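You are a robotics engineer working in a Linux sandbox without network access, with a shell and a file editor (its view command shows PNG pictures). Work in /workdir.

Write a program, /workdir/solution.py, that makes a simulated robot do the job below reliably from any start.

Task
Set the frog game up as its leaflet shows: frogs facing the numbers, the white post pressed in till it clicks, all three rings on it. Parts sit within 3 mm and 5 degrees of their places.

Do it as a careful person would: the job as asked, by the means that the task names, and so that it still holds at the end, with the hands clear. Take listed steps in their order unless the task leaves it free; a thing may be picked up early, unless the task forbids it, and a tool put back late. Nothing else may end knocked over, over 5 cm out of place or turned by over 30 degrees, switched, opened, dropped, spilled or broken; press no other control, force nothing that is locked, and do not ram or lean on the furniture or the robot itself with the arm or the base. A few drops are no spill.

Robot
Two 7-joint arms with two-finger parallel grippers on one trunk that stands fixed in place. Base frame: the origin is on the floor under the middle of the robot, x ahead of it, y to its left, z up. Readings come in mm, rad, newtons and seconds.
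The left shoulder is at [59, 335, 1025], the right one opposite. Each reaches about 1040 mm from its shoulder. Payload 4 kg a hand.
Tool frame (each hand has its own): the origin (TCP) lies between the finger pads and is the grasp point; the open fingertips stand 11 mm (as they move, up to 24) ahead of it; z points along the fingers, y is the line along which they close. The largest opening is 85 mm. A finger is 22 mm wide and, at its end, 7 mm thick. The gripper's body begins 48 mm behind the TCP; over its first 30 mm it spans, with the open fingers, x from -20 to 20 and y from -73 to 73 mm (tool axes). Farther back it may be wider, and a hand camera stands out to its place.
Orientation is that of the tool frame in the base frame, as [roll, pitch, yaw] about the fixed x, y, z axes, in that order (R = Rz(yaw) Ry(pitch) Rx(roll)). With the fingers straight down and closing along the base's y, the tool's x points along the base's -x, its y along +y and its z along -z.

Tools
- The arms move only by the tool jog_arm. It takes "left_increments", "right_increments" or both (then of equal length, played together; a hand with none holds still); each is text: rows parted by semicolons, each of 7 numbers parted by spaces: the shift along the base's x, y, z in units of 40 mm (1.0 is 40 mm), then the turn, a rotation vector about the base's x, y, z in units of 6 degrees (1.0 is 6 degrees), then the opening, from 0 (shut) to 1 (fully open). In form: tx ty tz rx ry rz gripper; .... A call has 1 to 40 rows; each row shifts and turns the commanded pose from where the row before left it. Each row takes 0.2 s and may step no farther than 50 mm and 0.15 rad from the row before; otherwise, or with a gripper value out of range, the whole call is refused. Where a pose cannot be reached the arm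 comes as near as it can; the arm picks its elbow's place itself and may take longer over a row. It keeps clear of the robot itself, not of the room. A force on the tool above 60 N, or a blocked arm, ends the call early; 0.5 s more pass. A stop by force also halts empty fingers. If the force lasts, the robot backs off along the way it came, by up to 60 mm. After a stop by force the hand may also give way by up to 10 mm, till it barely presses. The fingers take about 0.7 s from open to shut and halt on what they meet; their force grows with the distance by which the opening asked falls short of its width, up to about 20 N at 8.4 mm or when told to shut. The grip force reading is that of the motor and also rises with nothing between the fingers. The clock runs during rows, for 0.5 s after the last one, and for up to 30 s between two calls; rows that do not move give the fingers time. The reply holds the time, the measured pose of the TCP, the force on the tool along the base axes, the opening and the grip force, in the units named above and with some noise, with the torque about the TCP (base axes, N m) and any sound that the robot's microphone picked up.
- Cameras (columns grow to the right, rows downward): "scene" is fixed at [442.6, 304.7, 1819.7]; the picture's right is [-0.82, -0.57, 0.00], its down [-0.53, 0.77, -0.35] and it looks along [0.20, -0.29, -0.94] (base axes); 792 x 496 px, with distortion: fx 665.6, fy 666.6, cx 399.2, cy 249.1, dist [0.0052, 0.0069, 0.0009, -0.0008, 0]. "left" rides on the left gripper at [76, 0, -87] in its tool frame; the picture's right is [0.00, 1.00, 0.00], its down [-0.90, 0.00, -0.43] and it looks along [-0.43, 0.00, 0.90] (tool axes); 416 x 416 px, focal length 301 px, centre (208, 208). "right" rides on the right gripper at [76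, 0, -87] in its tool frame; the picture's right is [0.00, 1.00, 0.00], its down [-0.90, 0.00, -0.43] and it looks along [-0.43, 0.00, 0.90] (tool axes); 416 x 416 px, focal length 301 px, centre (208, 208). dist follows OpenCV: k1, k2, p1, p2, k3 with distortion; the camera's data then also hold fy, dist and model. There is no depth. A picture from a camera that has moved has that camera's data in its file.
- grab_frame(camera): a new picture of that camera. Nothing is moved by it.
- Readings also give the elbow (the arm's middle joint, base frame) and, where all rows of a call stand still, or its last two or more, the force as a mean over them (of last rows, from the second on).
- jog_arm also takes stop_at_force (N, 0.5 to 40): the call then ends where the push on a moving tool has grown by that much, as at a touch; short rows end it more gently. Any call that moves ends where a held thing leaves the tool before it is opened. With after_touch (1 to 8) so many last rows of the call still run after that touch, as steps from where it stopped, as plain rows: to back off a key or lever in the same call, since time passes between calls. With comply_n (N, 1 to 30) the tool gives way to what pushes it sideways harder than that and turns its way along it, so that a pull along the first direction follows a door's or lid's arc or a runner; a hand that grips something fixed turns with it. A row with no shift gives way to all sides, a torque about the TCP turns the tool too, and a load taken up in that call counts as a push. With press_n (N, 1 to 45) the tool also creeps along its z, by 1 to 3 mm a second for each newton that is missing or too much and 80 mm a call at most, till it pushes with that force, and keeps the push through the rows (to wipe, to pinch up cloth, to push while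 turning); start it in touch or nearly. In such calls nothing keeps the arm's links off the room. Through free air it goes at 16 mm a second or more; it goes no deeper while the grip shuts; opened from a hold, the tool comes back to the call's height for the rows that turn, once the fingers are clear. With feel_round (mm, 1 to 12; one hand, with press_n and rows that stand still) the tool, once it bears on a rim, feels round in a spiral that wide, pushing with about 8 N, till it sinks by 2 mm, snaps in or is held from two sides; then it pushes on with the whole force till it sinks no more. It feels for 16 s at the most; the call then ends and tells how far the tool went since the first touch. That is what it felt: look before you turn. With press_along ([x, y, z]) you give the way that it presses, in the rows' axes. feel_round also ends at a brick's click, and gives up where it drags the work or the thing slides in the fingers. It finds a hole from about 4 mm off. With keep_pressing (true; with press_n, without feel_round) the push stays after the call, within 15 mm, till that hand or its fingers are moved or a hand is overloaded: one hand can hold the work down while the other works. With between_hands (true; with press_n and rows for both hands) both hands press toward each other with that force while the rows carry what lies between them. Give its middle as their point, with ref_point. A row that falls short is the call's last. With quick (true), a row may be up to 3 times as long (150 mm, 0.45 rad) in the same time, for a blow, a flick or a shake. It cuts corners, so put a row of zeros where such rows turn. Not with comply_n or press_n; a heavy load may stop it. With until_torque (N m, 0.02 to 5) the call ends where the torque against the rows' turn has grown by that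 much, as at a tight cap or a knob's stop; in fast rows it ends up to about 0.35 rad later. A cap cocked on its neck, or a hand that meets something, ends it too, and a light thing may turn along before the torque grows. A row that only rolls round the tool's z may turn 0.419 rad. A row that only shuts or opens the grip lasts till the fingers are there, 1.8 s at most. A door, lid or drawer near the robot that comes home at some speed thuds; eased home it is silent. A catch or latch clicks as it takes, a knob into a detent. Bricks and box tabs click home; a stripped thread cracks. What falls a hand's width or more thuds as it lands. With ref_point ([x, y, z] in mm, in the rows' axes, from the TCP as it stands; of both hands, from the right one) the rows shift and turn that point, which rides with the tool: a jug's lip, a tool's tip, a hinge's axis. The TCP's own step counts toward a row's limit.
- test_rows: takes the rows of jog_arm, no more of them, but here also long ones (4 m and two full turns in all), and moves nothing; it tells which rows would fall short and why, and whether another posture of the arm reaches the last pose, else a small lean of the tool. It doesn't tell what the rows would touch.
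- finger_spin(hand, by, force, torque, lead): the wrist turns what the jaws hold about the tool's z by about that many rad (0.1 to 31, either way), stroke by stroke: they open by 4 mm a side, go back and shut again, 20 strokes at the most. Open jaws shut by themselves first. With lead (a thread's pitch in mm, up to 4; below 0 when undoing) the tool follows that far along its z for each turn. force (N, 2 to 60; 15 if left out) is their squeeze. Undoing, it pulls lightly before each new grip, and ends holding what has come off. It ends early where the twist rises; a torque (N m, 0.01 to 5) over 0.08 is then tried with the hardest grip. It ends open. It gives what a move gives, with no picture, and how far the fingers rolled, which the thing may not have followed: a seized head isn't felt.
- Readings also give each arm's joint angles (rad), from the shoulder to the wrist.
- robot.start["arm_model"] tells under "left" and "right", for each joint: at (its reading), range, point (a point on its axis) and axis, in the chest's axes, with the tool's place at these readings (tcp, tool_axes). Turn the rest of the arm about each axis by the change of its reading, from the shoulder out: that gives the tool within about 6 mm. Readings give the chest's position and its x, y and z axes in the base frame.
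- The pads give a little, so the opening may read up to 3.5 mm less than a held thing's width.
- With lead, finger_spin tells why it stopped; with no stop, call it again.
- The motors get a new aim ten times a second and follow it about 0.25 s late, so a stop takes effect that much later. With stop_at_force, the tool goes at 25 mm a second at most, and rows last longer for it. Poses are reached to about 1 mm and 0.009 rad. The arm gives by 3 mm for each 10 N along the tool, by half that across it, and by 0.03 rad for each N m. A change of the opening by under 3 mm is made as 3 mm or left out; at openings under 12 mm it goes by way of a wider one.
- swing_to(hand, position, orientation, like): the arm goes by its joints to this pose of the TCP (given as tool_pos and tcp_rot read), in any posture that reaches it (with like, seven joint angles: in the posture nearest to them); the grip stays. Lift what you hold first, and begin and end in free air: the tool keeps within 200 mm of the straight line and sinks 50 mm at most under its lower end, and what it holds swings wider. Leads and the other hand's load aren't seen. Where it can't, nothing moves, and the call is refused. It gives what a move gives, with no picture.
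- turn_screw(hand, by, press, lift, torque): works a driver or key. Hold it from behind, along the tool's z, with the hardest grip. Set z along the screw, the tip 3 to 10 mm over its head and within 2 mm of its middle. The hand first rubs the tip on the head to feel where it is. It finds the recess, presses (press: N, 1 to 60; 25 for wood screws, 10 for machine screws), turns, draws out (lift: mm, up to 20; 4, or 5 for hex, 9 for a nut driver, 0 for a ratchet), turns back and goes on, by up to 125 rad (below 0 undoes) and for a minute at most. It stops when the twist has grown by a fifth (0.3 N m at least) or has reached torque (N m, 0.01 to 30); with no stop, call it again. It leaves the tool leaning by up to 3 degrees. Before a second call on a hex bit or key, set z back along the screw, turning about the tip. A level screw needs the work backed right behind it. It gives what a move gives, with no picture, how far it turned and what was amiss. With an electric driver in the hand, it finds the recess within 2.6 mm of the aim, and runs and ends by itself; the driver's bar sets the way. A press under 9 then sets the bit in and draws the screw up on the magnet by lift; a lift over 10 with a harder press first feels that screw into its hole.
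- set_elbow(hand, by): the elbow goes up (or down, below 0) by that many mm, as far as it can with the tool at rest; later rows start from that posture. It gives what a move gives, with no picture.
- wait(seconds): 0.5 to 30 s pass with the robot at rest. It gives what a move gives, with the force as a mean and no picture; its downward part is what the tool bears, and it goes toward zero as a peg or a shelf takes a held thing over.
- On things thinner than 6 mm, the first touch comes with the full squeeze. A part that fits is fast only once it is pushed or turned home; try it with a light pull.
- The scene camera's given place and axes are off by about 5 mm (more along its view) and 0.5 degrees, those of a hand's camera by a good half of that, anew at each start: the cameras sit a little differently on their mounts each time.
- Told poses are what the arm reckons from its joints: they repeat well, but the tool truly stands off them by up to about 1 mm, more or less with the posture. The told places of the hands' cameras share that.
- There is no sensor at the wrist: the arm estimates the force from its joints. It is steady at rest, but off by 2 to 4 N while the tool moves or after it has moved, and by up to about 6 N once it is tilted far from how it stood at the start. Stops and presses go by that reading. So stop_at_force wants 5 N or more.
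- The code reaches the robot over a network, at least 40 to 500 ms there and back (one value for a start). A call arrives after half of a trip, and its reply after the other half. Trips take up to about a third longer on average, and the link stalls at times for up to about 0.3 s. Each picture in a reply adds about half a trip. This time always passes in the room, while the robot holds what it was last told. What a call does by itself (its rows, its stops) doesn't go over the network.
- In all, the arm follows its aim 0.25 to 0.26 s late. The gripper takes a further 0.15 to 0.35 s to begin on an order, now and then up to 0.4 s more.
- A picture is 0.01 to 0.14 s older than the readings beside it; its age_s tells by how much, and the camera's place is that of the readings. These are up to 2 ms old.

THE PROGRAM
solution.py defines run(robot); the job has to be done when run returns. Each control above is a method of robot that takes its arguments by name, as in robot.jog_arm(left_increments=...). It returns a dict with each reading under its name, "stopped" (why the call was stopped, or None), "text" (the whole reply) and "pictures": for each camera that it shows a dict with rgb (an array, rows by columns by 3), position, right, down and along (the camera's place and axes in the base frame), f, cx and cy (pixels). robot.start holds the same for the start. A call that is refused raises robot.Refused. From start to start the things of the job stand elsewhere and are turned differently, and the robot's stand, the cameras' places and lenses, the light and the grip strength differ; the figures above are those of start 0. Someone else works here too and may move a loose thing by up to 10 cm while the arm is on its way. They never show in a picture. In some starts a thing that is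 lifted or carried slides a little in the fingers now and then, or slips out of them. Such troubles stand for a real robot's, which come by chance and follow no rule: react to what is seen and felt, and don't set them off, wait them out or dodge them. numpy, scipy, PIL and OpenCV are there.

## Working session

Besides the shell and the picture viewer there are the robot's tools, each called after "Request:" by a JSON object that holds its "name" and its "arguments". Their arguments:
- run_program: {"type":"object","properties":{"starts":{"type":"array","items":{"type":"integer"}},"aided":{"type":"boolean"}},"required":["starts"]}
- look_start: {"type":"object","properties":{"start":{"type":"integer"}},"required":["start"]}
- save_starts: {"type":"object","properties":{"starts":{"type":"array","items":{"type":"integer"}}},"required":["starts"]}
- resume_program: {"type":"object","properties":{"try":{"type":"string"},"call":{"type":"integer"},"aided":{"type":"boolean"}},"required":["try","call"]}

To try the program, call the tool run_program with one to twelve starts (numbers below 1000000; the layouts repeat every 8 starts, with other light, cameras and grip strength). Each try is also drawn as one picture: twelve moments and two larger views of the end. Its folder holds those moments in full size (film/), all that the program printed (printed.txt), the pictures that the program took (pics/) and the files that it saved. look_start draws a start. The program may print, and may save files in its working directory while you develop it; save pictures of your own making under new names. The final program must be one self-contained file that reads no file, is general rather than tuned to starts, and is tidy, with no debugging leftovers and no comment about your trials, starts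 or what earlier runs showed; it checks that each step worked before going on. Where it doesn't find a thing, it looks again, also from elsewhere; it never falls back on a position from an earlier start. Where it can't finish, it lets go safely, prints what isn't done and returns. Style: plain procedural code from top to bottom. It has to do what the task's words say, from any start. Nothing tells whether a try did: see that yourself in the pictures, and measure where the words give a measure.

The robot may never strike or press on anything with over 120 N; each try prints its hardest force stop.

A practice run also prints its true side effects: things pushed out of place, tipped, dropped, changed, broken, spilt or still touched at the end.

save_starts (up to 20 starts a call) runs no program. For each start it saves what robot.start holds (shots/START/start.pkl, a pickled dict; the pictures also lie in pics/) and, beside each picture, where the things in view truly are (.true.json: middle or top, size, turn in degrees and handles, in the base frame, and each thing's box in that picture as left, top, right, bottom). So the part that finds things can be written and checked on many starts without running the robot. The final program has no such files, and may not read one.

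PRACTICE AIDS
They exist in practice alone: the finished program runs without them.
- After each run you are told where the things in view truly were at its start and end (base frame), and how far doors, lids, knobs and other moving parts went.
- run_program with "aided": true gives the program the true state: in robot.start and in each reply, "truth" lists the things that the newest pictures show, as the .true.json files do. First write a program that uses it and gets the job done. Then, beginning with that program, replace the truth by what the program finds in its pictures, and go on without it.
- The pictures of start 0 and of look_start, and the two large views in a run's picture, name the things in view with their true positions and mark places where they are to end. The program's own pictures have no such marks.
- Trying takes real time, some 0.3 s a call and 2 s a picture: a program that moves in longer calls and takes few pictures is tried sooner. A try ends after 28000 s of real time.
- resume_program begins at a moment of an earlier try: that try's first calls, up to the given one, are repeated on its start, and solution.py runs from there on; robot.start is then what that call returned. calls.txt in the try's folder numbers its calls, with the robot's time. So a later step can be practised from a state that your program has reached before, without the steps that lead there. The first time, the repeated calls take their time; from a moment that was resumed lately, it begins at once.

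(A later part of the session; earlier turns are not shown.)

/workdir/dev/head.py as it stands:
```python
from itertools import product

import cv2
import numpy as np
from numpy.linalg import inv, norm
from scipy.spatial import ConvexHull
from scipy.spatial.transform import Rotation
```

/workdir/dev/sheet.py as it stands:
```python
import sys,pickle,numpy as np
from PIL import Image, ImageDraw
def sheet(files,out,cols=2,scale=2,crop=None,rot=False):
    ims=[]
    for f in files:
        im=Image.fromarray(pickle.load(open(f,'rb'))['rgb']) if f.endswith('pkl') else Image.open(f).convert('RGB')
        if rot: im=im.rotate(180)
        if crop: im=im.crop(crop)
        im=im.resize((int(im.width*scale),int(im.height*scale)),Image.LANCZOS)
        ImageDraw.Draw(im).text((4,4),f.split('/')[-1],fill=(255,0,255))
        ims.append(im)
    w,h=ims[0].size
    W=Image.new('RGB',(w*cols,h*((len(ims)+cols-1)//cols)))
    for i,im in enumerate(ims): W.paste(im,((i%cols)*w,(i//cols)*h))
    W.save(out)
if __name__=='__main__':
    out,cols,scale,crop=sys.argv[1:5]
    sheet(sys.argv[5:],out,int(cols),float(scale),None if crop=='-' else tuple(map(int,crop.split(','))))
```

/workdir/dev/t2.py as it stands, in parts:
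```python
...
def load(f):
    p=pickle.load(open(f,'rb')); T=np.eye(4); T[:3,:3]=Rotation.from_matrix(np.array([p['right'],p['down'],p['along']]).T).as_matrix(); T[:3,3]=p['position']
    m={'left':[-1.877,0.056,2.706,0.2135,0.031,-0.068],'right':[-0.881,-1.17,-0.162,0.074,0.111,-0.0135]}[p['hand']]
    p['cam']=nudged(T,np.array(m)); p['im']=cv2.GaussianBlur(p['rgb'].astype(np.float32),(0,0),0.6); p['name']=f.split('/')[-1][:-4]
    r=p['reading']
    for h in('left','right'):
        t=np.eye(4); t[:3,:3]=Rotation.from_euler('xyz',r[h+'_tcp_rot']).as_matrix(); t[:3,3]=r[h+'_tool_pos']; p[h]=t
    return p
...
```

```bash
cd /workdir; cat dev/boxfit.py; cat dev/shapefit.py; cat dev/f2.py
```

```text
# offline: bundle adjustment of the box's top layout
import sys,glob,pickle,numpy as np,cv2
from scipy.optimize import least_squares
from scipy.spatial.transform import Rotation as Rot
from scipy.ndimage import map_coordinates
views=[pickle.load(open(f,'rb')) for f in sorted(glob.glob('runs/005_start0/box*.pkl'))]
G=dict(z=806,hw=110,u0=-100,u1=100, fu=-66,fv=48,fr=15, mu=-20,mv=61,mr=15, pu=-75,pv=-92,pr=5,
       su0=-28,su1=-12,s1a=34.5,s1b=40.5,s2a=82,s2b=88, bu0=88,bu1=96,bv=85.5, eu0=-42,eu1=78,ev0=96,ev1=104)
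keys=list(G)
def feats(g):
    P=[];N=[];K=[]
    def circ(u,v,r,n):
        a=np.arange(n)*2*np.pi/n; d=np.c_[np.cos(a),np.sin(a)]
        P.append(np.array([u,v])+r*d);N.append(-d);K.extend([0]*n)
    def rect(u0,u1,v0,v1,nu,nv,sg=-1,k=0):
        v0,v1=min(v0,v1),max(v0,v1)
        for (a,b,nn,n) in (((u0,v0),(u1,v0),(0,-1),nu),((u0,v1),(u1,v1),(0,1),nu),((u0,v0),(u0,v1),(-1,0),nv),((u1,v0),(u1,v1),(1,0),nv)):
            t=((np.arange(n)+1)/(n+1))[:,None]; P.append(np.array(a)*(1-t)+np.array(b)*t); N.append(np.tile(np.array(nn)*sg,(n,1)));K.extend([k]*n)
    for s in(-1,0,1): circ(g['fu'],s*g['fv'],g['fr'],24); circ(g['mu'],s*g['mv'],g['mr'],24)
    circ(g['pu'],g['pv'],g['pr'],12)
    for s in(-1,1):
        rect(g['su0'],g['su1'],s*g['s1a'],s*g['s1b'],4,1); rect(g['su0'],g['su1'],s*g['s2a'],s*g['s2b'],4,1)
        rect(g['eu0'],g['eu1'],s*g['ev0'],s*g['ev1'],20,2)
    rect(g['bu0'],g['bu1'],-g['bv'],g['bv'],2,24)
    rect(g['u0'],g['u1'],-g['hw'],g['hw'],24,24,1,1)
    P=np.vstack(P);return np.c_[P,np.full(len(P),g['z'])],np.vstack(N).astype(float),np.array(K)
nv=len(views)
free=[k for k in keys if k not in('u1',)]
def unpack(x):
    g=dict(G); g.update(zip(free,x[:len(free)])); g['u1']=-g['u0']; x=x[len(free):]
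    return g,x[:3],{'left':x[3:9],'right':x[9:15]},x[15:].reshape(nv,6)
def proj(p,X,b,m,d):
    X=X@Rot.from_euler('z',b[2],degrees=True).as_matrix().T+[b[0],b[1],0]
    A=np.array([p['right'],p['down'],p['along']]); Y=(X-p['position'])@A.T
    e=m[p['hand']]+d
    Y=(Y-e[:3])@Rot.from_rotvec(e[3:],degrees=True).as_matrix()
    return np.stack([p['cx']-.5+p['f']*Y[...,0]/Y[...,2],p['cy']-.5+p['f']*Y[...,1]/Y[...,2]],-1)
x=np.r_[[G[k] for k in free],739,-10,5,np.zeros(12+6*nv)]
for reach in (10,6,4,3,2,1.5):
    g,b,m,D=unpack(x); X,N,K=feats(g); obs=[]
    for p,d in zip(views,D):
        uv=proj(p,X,b,m,d); t=proj(p,X+np.c_[-N[:,1],N[:,0],0*K]*0.2,b,m,d)-uv; t/=np.linalg.norm(t,axis=1)[:,None]
        n=np.c_[t[:,1],-t[:,0]]; n*=np.sign(((proj(p,X+np.c_[N,0*K]*0.2,b,m,d)-uv)*n).sum(1))[:,None]
        s=np.arange(-reach-1.5,reach+1.51,0.25); q=uv[:,None]+s[None,:,None]*n[:,None]
        im=cv2.GaussianBlur(p['rgb'].astype(np.float32),(0,0),0.6)
        pr=np.stack([map_coordinates(im[...,c],[q[...,1],q[...,0]],order=1,mode='nearest') for c in range(3)],-1)
        dd=pr[:,:-4]-pr[:,4:]; sm=s[2:-2]
        gr=np.where(K[:,None]==0,dd[...,1],np.linalg.norm(dd,axis=-1))
        ins=pr[:,:-4]; gr=gr*((ins[...,1]>ins[...,0]*1.05)|(K[:,None]==1))
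        i=np.clip(gr.argmax(1),4,gr.shape[1]-5); r=np.arange(len(i))
        w=np.stack([gr[r,i+k] for k in range(-4,5)],1); w=np.maximum(w-0.5*w.max(1,keepdims=True),0)+1e-9
        off=sm[i]+0.25*(w*np.arange(-4,5)).sum(1)/w.sum(1)
        fing=(uv[:,1]>250)&(np.abs(uv[:,0]-208)>85)
        ok=(gr[r,i]>15)&(uv.min(1)>4)&(uv.max(1)<411)&~fing&(np.abs(off)<reach)
        obs.append((ok,(uv+off[:,None]*n)[ok],n[ok]))
    def res(x):
        g,b,m,D=unpack(x); X,_,_=feats(g)
        return np.concatenate([((proj(p,X[o],b,m,d)-q)*n).sum(1) for p,d,(o,q,n) in zip(views,D,obs)])
    def pri(x):
        g,b,m,D=unpack(x); return np.r_[(D/[.4,.4,.4,.06,.06,.06]).ravel()*1.0, (g['hw']-110)*0.0]
    for it in range(3):
        f=lambda x:np.r_[res(x),pri(x)]
        r0=f(x); J=np.stack([(f(x+1e-3*e)-r0)/1e-3 for e in np.eye(len(x))],1)
        w=np.ones(len(r0)); nr=len(res(x)); w[:nr]=1/(1+(r0[:nr]/(reach/5))**2)
        H=J.T@(J*w[:,None])+1e-4*np.eye(len(x))
        if reach>5: H[:len(free),:len(free)]+=np.eye(len(free))*0.01
        x=x-np.linalg.solve(H,J.T@(w*r0))
    print(reach,nr,np.median(np.abs(res(x))))
g,b,m,D=unpack(x)
print({k:round(float(v),2) for k,v in g.items()}); print(b,m); print(D.round(2))
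pickle.dump((g,b,m,D),open('dev/boxfit.pkl','wb'))
# offline shape fitting
import sys,glob,pickle
exec(open('dev/head.py').read()); exec(open('src/10_geometry.py').read())
def load(f):
    p=pickle.load(open(f,'rb')); T=np.eye(4); T[:3,:3]=Rotation.from_matrix(np.array([p['right'],p['down'],p['along']]).T).as_matrix(); T[:3,3]=p['position']
    m={'left':[-1.877,0.056,2.706,0.2135,0.031,-0.068],'right':[-0.881,-1.17,-0.162,0.074,0.111,-0.0135]}[p['hand']]
    p['cam']=nudged(T,np.array(m)); p['im']=cv2.GaussianBlur(p['rgb'].astype(np.float32),(0,0),0.6); p['name']=f.split('/')[-1][:-4]
    r=p['reading']
    for h in('left','right'):
        t=np.eye(4); t[:3,:3]=Rotation.from_euler('xyz',r[h+'_tcp_rot']).as_matrix(); t[:3,3]=r[h+'_tool_pos']; p[h]=t
    return p
def proj(p,X):
    Y=apply(inv(p['cam']),X); return Y[...,:2]/Y[...,2:]*p['f']+207.5
def samples(p,clouds,T,gap=2):
    hulls=[];uvs=[];mask=np.zeros((1664,1664),np.uint8)
    for c in clouds:
        uv=proj(p,apply(T,c)); i=cv2.convexHull(uv.astype(np.float32),returnPoints=False).ravel(); hulls.append(i); uvs.append(uv)
        cv2.fillConvexPoly(mask,np.round(uv[i]*4*16).astype(np.int32),1,shift=4)
    out=[]
    for k,(i,uv) in enumerate(zip(hulls,uvs)):
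        j=np.roll(i,-1); d=uv[j]-uv[i]; L=norm(d,axis=1)+1e-9; cum=np.cumsum(L); s=np.arange(gap/2,cum[-1],gap); e=np.searchsorted(cum,s); t=1-(cum[e]-s)/L[e]
        q=uv[i[e]]+d[e]*t[:,None]; n=np.c_[d[e,1],-d[e,0]]/L[e,None]; n*=np.sign(((q-uv.mean(0))*n).sum(1))[:,None]
        ok=np.ones(len(q),bool)
        for o in(0.7,2):
            z=np.clip(np.round((q+o*n)*4).astype(int),0,1663); ok&=mask[z[:,1],z[:,0]]==0
        ok&=(q.min(1)>5)&(q.max(1)<410)
        out.append((i[e][ok],j[e][ok],t[ok],q[ok],n[ok]))
    return out
def brass(pr):
    R,G,B=pr[...,0],pr[...,1],pr[...,2]; return np.clip((0.42-(B+2)/(np.maximum(R,G)+4))/0.2,0,1)
def edges(p,q,n,reach,cls):
    s=np.arange(-reach-3,reach+3.01,0.25); z=(q[:,None]+s[None,:,None]*n[:,None]).astype(np.float32)
    pr=cv2.remap(p['im'],z[...,0],z[...,1],cv2.INTER_LINEAR,borderMode=cv2.BORDER_REPLICATE)
    g=norm(pr[:,10:-14]-pr[:,14:-10],axis=-1); c=cls(pr); sm=s[12:-12]
    sc=np.sqrt(g)*(0.1+c[:,4:-20])*(1.1-c[:,22:-2])*np.exp(-(sm/reach)**2)
    pk=(g>=np.roll(g,1,1))&(g>=np.roll(g,-1,1)); pk[:,[0,-1]]=False
    i=(sc*pk).argmax(1); r=np.arange(len(i)); ii=np.clip(i[:,None]+np.arange(-3,4),0,g.shape[1]-1)
    w=g[r[:,None],ii]; w=np.maximum(w-0.6*g[r,i][:,None],0)+1e-9
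    return (sm[ii]*w).sum(1)/w.sum(1),(sc*pk)[r,i]
def fit(views,build,x,sig,cls,reaches=(6,4,3,2,2,1.5,1.5),skip=None,thr=1.0):
    x=np.array(x,float); x0=x.copy(); sig=np.array(sig,float)
    for reach in reaches:
        clouds,T=build(x); obs=[]
        for p in views:
            for k,(i,j,t,q,n) in enumerate(samples(p,clouds,T(p) if callable(T) else T)):
                if len(q)==0: continue
                off,sc=edges(p,q,n,reach,cls); ok=sc>thr
                if skip: ok&=~skip(p,q)
                obs.append((p,k,i[ok],j[ok],t[ok,None],(q+off[:,None]*n)[ok],n[ok]))
        def res(x):
            clouds,T=build(x); return np.concatenate([((proj(p,apply(T(p) if callable(T) else T,clouds[k][i]*(1-t)+clouds[k][j]*t))-q)*n).sum(1) for p,k,i,j,t,q,n in obs])
        r=res(x); J=np.stack([(res(x+1e-3*e)-r)/1e-3 for e in np.eye(len(x))],1); d=np.zeros(len(x))
        for _ in range(4):
            w=1/(1+((r+J@d)/(reach/4))**2); d=-np.linalg.solve(J.T@(J*w[:,None])+np.diag(1/sig**2),J.T@(w*r)+(x-x0)/sig**2)
        x+=d
    print('n',len(r),'med',np.median(abs(r+J@d)).round(3)); return x
def draw(views,build,x,out,cols=4,half=70,sc=3):
    clouds,T=build(x); ims=[]
    for p in views:
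        S=samples(p,clouds,T(p) if callable(T) else T); q=np.vstack([s[3] for s in S]); c=np.clip(np.round((q.min(0)+q.max(0))/2).astype(int),half,416-half)
        im=cv2.resize(p['rgb'][c[1]-half:c[1]+half,c[0]-half:c[0]+half],None,fx=sc,fy=sc,interpolation=cv2.INTER_CUBIC)
        for a in (q-c+half+.5)*sc-.5: im[int(np.clip(round(a[1]),0,im.shape[0]-1)),int(np.clip(round(a[0]),0,im.shape[1]-1))]=(0,255,255)
        cv2.putText(im,p['name'],(2,12),0,0.4,(255,0,255)); ims.append(im)
    while len(ims)%cols: ims.append(ims[0]*0)
    cv2.imwrite(out,np.vstack([np.hstack(ims[i:i+cols]) for i in range(0,len(ims),cols)])[...,::-1])
rings=np.radians(np.arange(-75,76,15)); BALL=np.array([(np.cos(a)*c,np.cos(a)*s,np.sin(a)) for a in rings for c,s in circle(20)]+[(0,0,-1),(0,0,1)])
def E(c,r,p=0): return apply(frame(c,pitch=p),BALL*np.array(r))
exec(open('dev/shapefit.py').read())
L=lambda *g:[load(f) for x in g for f in sorted(glob.glob(x))]
def old(n,h):
    f='runs/004_start0/%s.pkl'%n; p=pickle.load(open(f,'rb')); p['hand']=h; pickle.dump(p,open(f,'wb')); return load(f)
def ext(prof,xs): return np.array([(x,y,z) for x in xs for y,z in prof])
def fing(p,q): return (q[:,1]>248)&(abs(q[:,0]-208)>88)
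out=[]
def show(v,b,x,half,sc): draw(v[:6],b,x,'v/t.png',6,half,sc); out.append(cv2.resize(cv2.imread('v/t.png'),(1680,280),interpolation=cv2.INTER_AREA) if half*sc!=140 else cv2.imread('v/t.png'))
# spinner
V=L('runs/006_start0/spin[0-9].pkl')
def spin(x):
    a,y0,y1,r,al,pr,pt=x[:7]; C=[]
    for s in(-1,1): C.append(np.array([(a/np.cos(np.pi/8)*c,s*y,a/np.cos(np.pi/8)*z) for c,z in circle(8,22.5) for y in(y0,y1)]))
    C.append(np.array([(r*c,y,r*z) for c,z in circle(12) for y in(-al,al)]))
    C.append(np.array(list(product((-pr,pr),(-y0,y0),(-pt,pt))))); C.append(np.array(list(product((-pt,pt),(-y0,y0),(-pr,pr)))))
    return C,frame(x[7:10],x[10])
cl=lambda pr:np.maximum(brass(pr),np.clip((pr[...,2]/(pr[...,0]+3)-0.8)/0.15,0,1))
x=fit(V,spin,[15,14,17.5,2.5,28,14,1.2,553,141,755,-20],[1]*7+[3,3,1,5],cl); print('spin',x.round(2).tolist()); show(V,spin,x,70,2)
# bridge
V=[old('bridge_front','right'),old('bridge_top','right'),old('hold_top','right')]+L('runs/007_start0/holder[014].pkl')
def bridge(x):
    o=np.array([(x[0],0),(x[0],x[1]),(x[2],x[3]),(x[4],x[5]),(x[6],x[7]),(0,x[8])]); i=np.array([(x[9],0),(x[9],x[10]),(x[11],x[12]),(x[13],x[14]),(x[15],x[16]),(0,x[17])])
    return [ext(np.array([o[k],o[k+1],i[k+1],i[k]])*[s,1],(-x[18],x[18])) for k in range(5) for s in(-1,1)]
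a=np.radians([22.5,45,67.5]); x=[26.5,23]+np.c_[26.5*np.cos(a),23+19.5*np.sin(a)].ravel().tolist()+[42.5,20.5,23]+np.c_[20.5*np.cos(a),23+13.5*np.sin(a)].ravel().tolist()+[36.5,8]
W=V+L('runs/007_start0/bridge[012].pkl')
def bb(x): return bridge(x),lambda p: frame(x[19:22],x[22]) if 'bridge'+p['name'][-1]!=p['name'] else nudged(p['right']@inv(frame([539,-161,788],-116)@np.diag([-1.,1,-1,1]))@frame([539,-161,740],-26),x[23:29])
x=fit(W,bb,x+[539,-161,740,-26]+[0]*6,[1]*19+[3,3,.5,3]+[2]*6,brass); print('bridge',x.round(2).tolist()); show(W[:2]+W[-4:],bb,x,70,2)
# boards
def held(g,pose): return inv(frame(g[0],g[1],-g[2])@np.diag([-1.,1,-1,1]))@pose
V=L('runs/007_start0/red[012].pkl','runs/007_start0/holder?.pkl'); H=held(([719,-281,850],-86,-10),frame([719,-281,745],4))
def red(x): return [ext([(-x[0],0),(x[0],0),(x[0],x[1]),(x[2],x[3]),(-x[2],x[3]),(-x[0],x[1])],(-x[4],x[4]))],lambda p: nudged(p['right']@H,x[5:11]) if 'red' in p['name'] else frame(x[11:14],x[14])
cl=lambda pr:np.clip((0.6-pr[...,1]/(pr[...,0]+3))/0.15,0,1)
x=fit(V,red,[85,99,55,118,4]+[0]*6+[719,-281,745,4],[2]*5+[2]*6+[2,2,.3,2],cl,skip=fing); print('red',x.round(2).tolist()); show(V,red,x,140,1)
V=L('runs/007_start0/blue[012].pkl','runs/007_start0/holder?.pkl'); H=held(([614,-269,809],-266,-25),frame([614,-269,745],4))
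def blue(x): return [ext([(-x[0],0),(x[0],0),(x[0],x[1]),(x[2],x[3]),(-x[0],x[3])],(-x[4],x[4]))],lambda p: nudged(p['right']@H,x[5:11]) if 'blue' in p['name'] else frame(x[11:14],x[14])
cl=lambda pr:np.clip((pr[...,2]/(pr[...,0]+3)-1.2)/0.3,0,1)
x=fit(V,blue,[60,42,-40,92,4]+[0]*6+[614,-269,745,4],[2]*5+[2]*6+[2,2,.3,2],cl,skip=fing); print('blue',x.round(2).tolist()); show(V,blue,x,140,1)
# ring
V=[old('ring','left')]
def ring(x):
    c=circle(32); return [np.array([(r*c[k%32,0],r*c[k%32,1],z) for k in(j,j+1,j+2) for r,z in((x[0]-1,0),(x[0],1),(x[0],x[2]-1),(x[0]-1,x[2]),(x[1]+1,x[2]),(x[1],x[2]-1),(x[1],1),(x[1]+1,0))]) for j in range(0,32,2)],frame(x[3:6])
x=fit(V,ring,[14,7,9,659,258,740],[1,1,.1,3,3,.1],brass); print('ring',x.round(2).tolist()); show(V,ring,x,35,4)
cv2.imwrite('v/a.png',np.vstack(out))
```

View /workdir/start0/pics/000_scene.png

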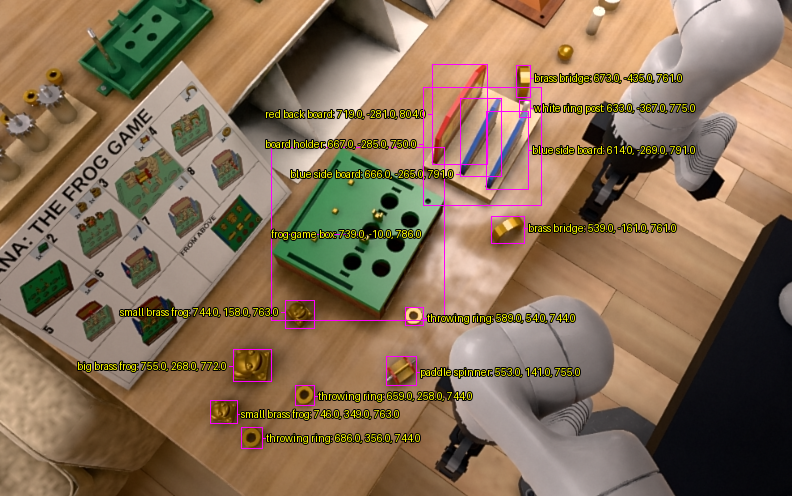

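```bash
cd /workdir; ls runs/00[4-8]*/ v; cat shots/0/pics/000_scene.true.json | head -c 3000; echo; python3 -c "
import pickle
s=pickle.load(open('shots/0/start.pkl','rb'))
print(s.keys()); print(s['arm_model']); print({k:(v if k!='rgb' else v.shape) for k,v in s['pictures']['scene'].items()}); print({k:(v if k!='rgb' else v.shape) for k,v in s['pictures']['left'].items()})
print(s['text'])
"
```

```text
runs/004_start0/:
big_front.pkl
big_top.pkl
box_back.pkl
box_front.pkl
box_mid.pkl
box_top.pkl
bridge_front.pkl
bridge_top.pkl
calls.txt
film
film.png
hold_front.pkl
hold_top.pkl
lf_00.pkl
lf_01.pkl
lf_02.pkl
lf_03.pkl
lf_04.pkl
lf_05.pkl
lf_06.pkl
lf_07.pkl
lf_08.pkl
lf_09.pkl
pics
post.pkl
printed.txt
ring.pkl
small_front.pkl
small_top.pkl
solution.py
spin_front.pkl
spin_top.pkl

runs/005_start0/:
boxL0.pkl
boxL1.pkl
boxL2.pkl
boxL3.pkl
boxL4.pkl
boxL5.pkl
boxL6.pkl
boxL8.pkl
boxL9.pkl
boxR0.pkl
boxR1.pkl
boxR2.pkl
boxR3.pkl
boxR4.pkl
boxR5.pkl
boxR6.pkl
boxR8.pkl
boxR9.pkl
calls.txt
film
film.png
fing.pkl
grip0.pkl
grip1.pkl
grip2.pkl
pics
printed.txt
solution.py

runs/006_start0/:
big0.pkl
big1.pkl
big2.pkl
big3.pkl
big4.pkl
big5.pkl
big6.pkl
big7.pkl
big8.pkl
big_held.pkl
big_held2.pkl
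big_under.pkl
calL0.pkl
calL1.pkl
calL2.pkl
calls.txt
film
film.png
pics
printed.txt
small0.pkl
small1.pkl
small2.pkl
small3.pkl
small4.pkl
small5.pkl
small6.pkl
small7.pkl
small8.pkl
small_held.pkl
small_held2.pkl
small_under.pkl
solution.py
spin0.pkl
spin1.pkl
spin2.pkl
spin3.pkl
spin4.pkl
spin5.pkl
spin7.pkl
spin8.pkl

runs/007_start0/:
blue0.pkl
blue1.pkl
blue2.pkl
blue_held.pkl
bridge0.pkl
bridge1.pkl
bridge2.pkl
bridge_held.pkl
call0.pkl
call1.pkl
call2.pkl
calls.txt
calr0.pkl
calr1.pkl
calr2.pkl
film
film.png
holder0.pkl
holder1.pkl
holder2.pkl
holder3.pkl
holder4.pkl
pics
post0.pkl
post1.pkl
post_held.pkl
printed.txt
red0.pkl
red1.pkl
red2.pkl
red_held.pkl
ring0.pkl
ring_held.pkl
solution.py
spin0.pkl
spin_held.pkl

runs/008_start8/:
after.pkl
calls.txt
film
film.png
pics
printed.txt
solution.py

v:
a.png
all.png
b.png
c.png
t.png
{"time_s": 0.0, "things": [{"name": "frog game box", "centre": [739.0, -10.0, 786.0], "size": [220.0, 202.0, 92.0], "yaw": -85.0, "tilt": 0, "foot_top_z": [740.0, 832.0], "box": [271, 147, 444, 320]}, {"name": "red back board", "centre": [719.0, -281.0, 804.0], "size": [170.0, 8.0, 118.0], "yaw": -86.0, "tilt": 0, "foot_top_z": [745.0, 863.0], "box": [432, 64, 487, 164]}, {"name": "blue side board", "centre": [666.0, -265.0, 791.0], "size": [120.0, 8.0, 92.0], "yaw": -86.0, "tilt": 0, "foot_top_z": [745.0, 837.0], "box": [460, 98, 501, 176]}, {"name": "brass bridge", "centre": [539.0, -161.0, 761.0], "size": [53.0, 16.0, 42.0], "yaw": -116.0, "tilt": 0, "foot_top_z": [740.0, 783.0], "box": [491, 216, 524, 243]}, {"name": "blue side board", "centre": [614.0, -269.0, 791.0], "size": [120.0, 8.0, 92.0], "yaw": -86.0, "tilt": 0, "foot_top_z": [745.0, 837.0], "box": [486, 111, 528, 189]}, {"name": "brass bridge", "centre": [673.0, -435.0, 761.0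], "size": [53.0, 16.0, 42.0], "yaw": -55.0, "tilt": 0, "foot_top_z": [740.0, 783.0], "box": [516, 65, 530, 97]}, {"name": "big brass frog", "centre": [755.0, 268.0, 772.0], "size": [47.0, 57.0, 64.0], "yaw": -59.0, "tilt": 0, "foot_top_z": [740.0, 804.0], "box": [233, 349, 271, 381]}, {"name": "small brass frog", "centre": [746.0, 349.0, 763.0], "size": [31.0, 37.0, 46.0], "yaw": -65.0, "tilt": 0, "foot_top_z": [740.0, 786.0], "box": [210, 400, 237, 423]}, {"name": "small brass frog", "centre": [744.0, 158.0, 763.0], "size": [31.0, 37.0, 46.0], "yaw": -100.0, "tilt": 0, "foot_top_z": [740.0, 786.0], "box": [285, 300, 314, 328]}, {"name": "paddle spinner", "centre": [553.0, 141.0, 755.0], "size": [56.0, 30.0, 30.0], "yaw": -110.0, "tilt": 0, "foot_top_z": [740.0, 770.0], "box": [386, 356, 416, 385]}, {"name": "throwing ring", "centre": [686.0, 356.0, 744.0], "size": [29.0, 28.0, 9.0], "yaw": -78.0, "tilt": 0, "foot_top_z": [740.0, 749.0], "box": [241, 427, 262, 448]}, {"name": "throwing ring", "centre": [659.0, 258.0, 744.0], "size": [29.0, 28.0, 9.0], "yaw": -94.0, "tilt": 0, "foot_top_z": [740.0, 749.0], "box": [295, 385, 314, 405]}, {"name": "throwing ring", "centre": [589.0, 54.0, 744.0], "size": [29.0, 28.0, 9.0], "yaw": -71.0, "tilt": 0, "foot_top_z": [740.0, 749.0], "box": [405, 307, 423, 325]}, {"name": "white ring post", "centre": [633.0, -367.0, 775.0], "size": [10.0, 10.0, 57.0], "yaw": -86.0, "tilt": 0, "foot_top_z": [747.0, 804.0], "box": [519, 100, 530, 117]}, {"name": "board holder", "centre": [667.0, -285.0, 750.0], "size": [200.0, 136.0, 20.0], "yaw": -86.0, "tilt": 0, "foot_top_z": [740.0, 760.0], "box": [423, 87, 541, 205]}]}
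dict_keys(['stopped', 'text', 't', 'left_tool_pos', 'left_tcp_rot', 'left_ft_force', 'left_wrist_torque', 'left_gripper_width', 'left_grasp_force', 'left_joint angles', 'left_elbow', 'right_tool_pos', 'right_tcp_rot', 'right_ft_force', 'right_wrist_torque', 'right_gripper_width', 'right_grasp_force', 'right_joint angles', 'right_elbow', 'chest position', 'chest axes', 'pictures', 'arm_model'])
{'left': {'at': [-0.16476, 0.26721, -0.71733, 1.55526, 0.17837, 1.38614, 2.57593], 'range': [[-3.05433, 3.05433], [-2.19911, 2.19911], [-3.05433, 3.05433], [0.03491, 2.53073], [-3.05433, 3.05433], [-2.04204, 2.04204], [-3.05433, 3.05433]], 'point': [[60.0, 330.0, -128.4], [59.1, 335.3, 0.0], [112.9, 350.7, 202.9], [164.5, 354.4, 406.9], [334.0, 238.8, 369.7], [421.7, 182.7, 350.2], [421.6, 182.7, 182.8]], 'axis': [[0.0, 0.0, -1.0], [-0.164, 0.9865, 0.0], [0.2605, 0.0433, 0.9645], [0.5019, 0.8473, -0.1736], [0.8287, -0.5286, -0.1839], [0.5379, 0.843, 0.0008], [0.0001, 0.0009, -1.0]], 'slides': [False, False, False, False, False, False, False], 'tcp': [421.7, 182.8, 40.7], 'tool_axes': [[-1.0, 0.0023, -0.0001], [0.0023, 1.0, 0.0009], [0.0001, 0.0009, -1.0]]}, 'right': {'at': [-0.01012, 0.34697, -0.69307, 1.4104, 0.21974, 1.46189, 2.4644], 'range': [[-3.05433, 3.05433], [-2.19911, 2.19911], [-3.05433, 3.05433], [0.03491, 2.53073], [-3.05433, 3.05433], [-2.04204, 2.04204], [-3.05433, 3.05433]], 'point': [[60.0, -330.0, -128.4], [59.9, -335.4, 0.0], [131.4, -342.5, 197.8], [199.2, -338.3, 397.1], [356.9, -203.5, 375.9], [438.9, -137.3, 364.5], [438.8, -137.1, 197.0]], 'axis': [[0.0, 0.0, 1.0], [0.0101, 0.9999, 0.0], [-0.3401, 0.0034, -0.9404], [-0.5931, 0.7753, 0.2173], [-0.7747, -0.623, 0.1081], [-0.6266, 0.7793, 0.0006], [-0.0001, -0.0008, 1.0]], 'slides': [False, False, False, False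, False, False, False], 'tcp': [438.8, -137.0, 55.0], 'tool_axes': [[-1.0, 0.0, -0.0001], [0.0, 1.0, 0.0008], [0.0001, 0.0008, -1.0]]}}
{'position': array([ 442.6,  304.7, 1819.7]), 'right': array([-0.8231, -0.5679,  0.    ]), 'down': array([-0.5323,  0.7715, -0.3485]), 'along': array([ 0.1979, -0.2869, -0.9373]), 'f': 665.6, 'cx': 399.2, 'cy': 249.1, 'fy': 666.6, 'dist': array([ 0.0052,  0.0069,  0.0009, -0.0008,  0.    ]), 'model': 'radial', 'age_s': 0.098, 'rgb': (496, 792, 3)}
{'position': array([ 345.3,  182.7, 1152.4]), 'right': array([1.5e-03, 1.0e+00, 3.0e-04]), 'down': array([ 0.9026, -0.0016,  0.4304]), 'along': array([ 4.304e-01, -3.000e-04, -9.026e-01]), 'f': 301.1, 'cx': 208.0, 'cy': 208.0, 'age_s': 0.031, 'rgb': (416, 416, 3)}
t: 0.0
left_tool_pos: [421.6, 182.7, 1065.4]
left_tcp_rot: [3.14, 0.0, 3.138]
left_ft_force: [0.0, 0.0, 0.0]
left_wrist_torque: [0.0, 0.0, 0.0]
left_gripper_width: 85.2
left_grasp_force: 0.2
left_joint angles: [-0.164, 0.267, -0.717, 1.555, 0.178, 1.386, 2.576]
left_elbow: [165.1, 354.2, 1432.1]
right_tool_pos: [438.6, -137.0, 1079.9]
right_tcp_rot: [-3.141, 0.0, 3.141]
right_ft_force: [0.0, 0.0, 0.0]
right_wrist_torque: [0.0, 0.0, 0.0]
right_gripper_width: 85.2
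right_grasp_force: 0.0
right_joint angles: [-0.01, 0.347, -0.693, 1.41, 0.22, 1.463, 2.464]
right_elbow: [199.0, -338.1, 1422.0]
chest position: [0.0, 0.0, 1024.6]
chest axes: [[1.0, -0.0004, 0.0], [0.0004, 1.0, 0.0], [0.0, 0.0, 1.0]]
```

```bash
cd /workdir; python3 dev/sheet.py v/a.png 4 1 - runs/005_start0/box*.pkl runs/007_start0/holder[0-3].pkl; python3 -c "
from PIL import Image
ims=[Image.open(f'shots/{i}/pics/000_scene.png') for i in range(8)]
W=Image.new('RGB',(792*2,496*4))
for i,im in enumerate(ims): W.paste(im,((i%2)*792,(i//2)*496))
W.save('v/b.png')"
```

```text
(no output)
```

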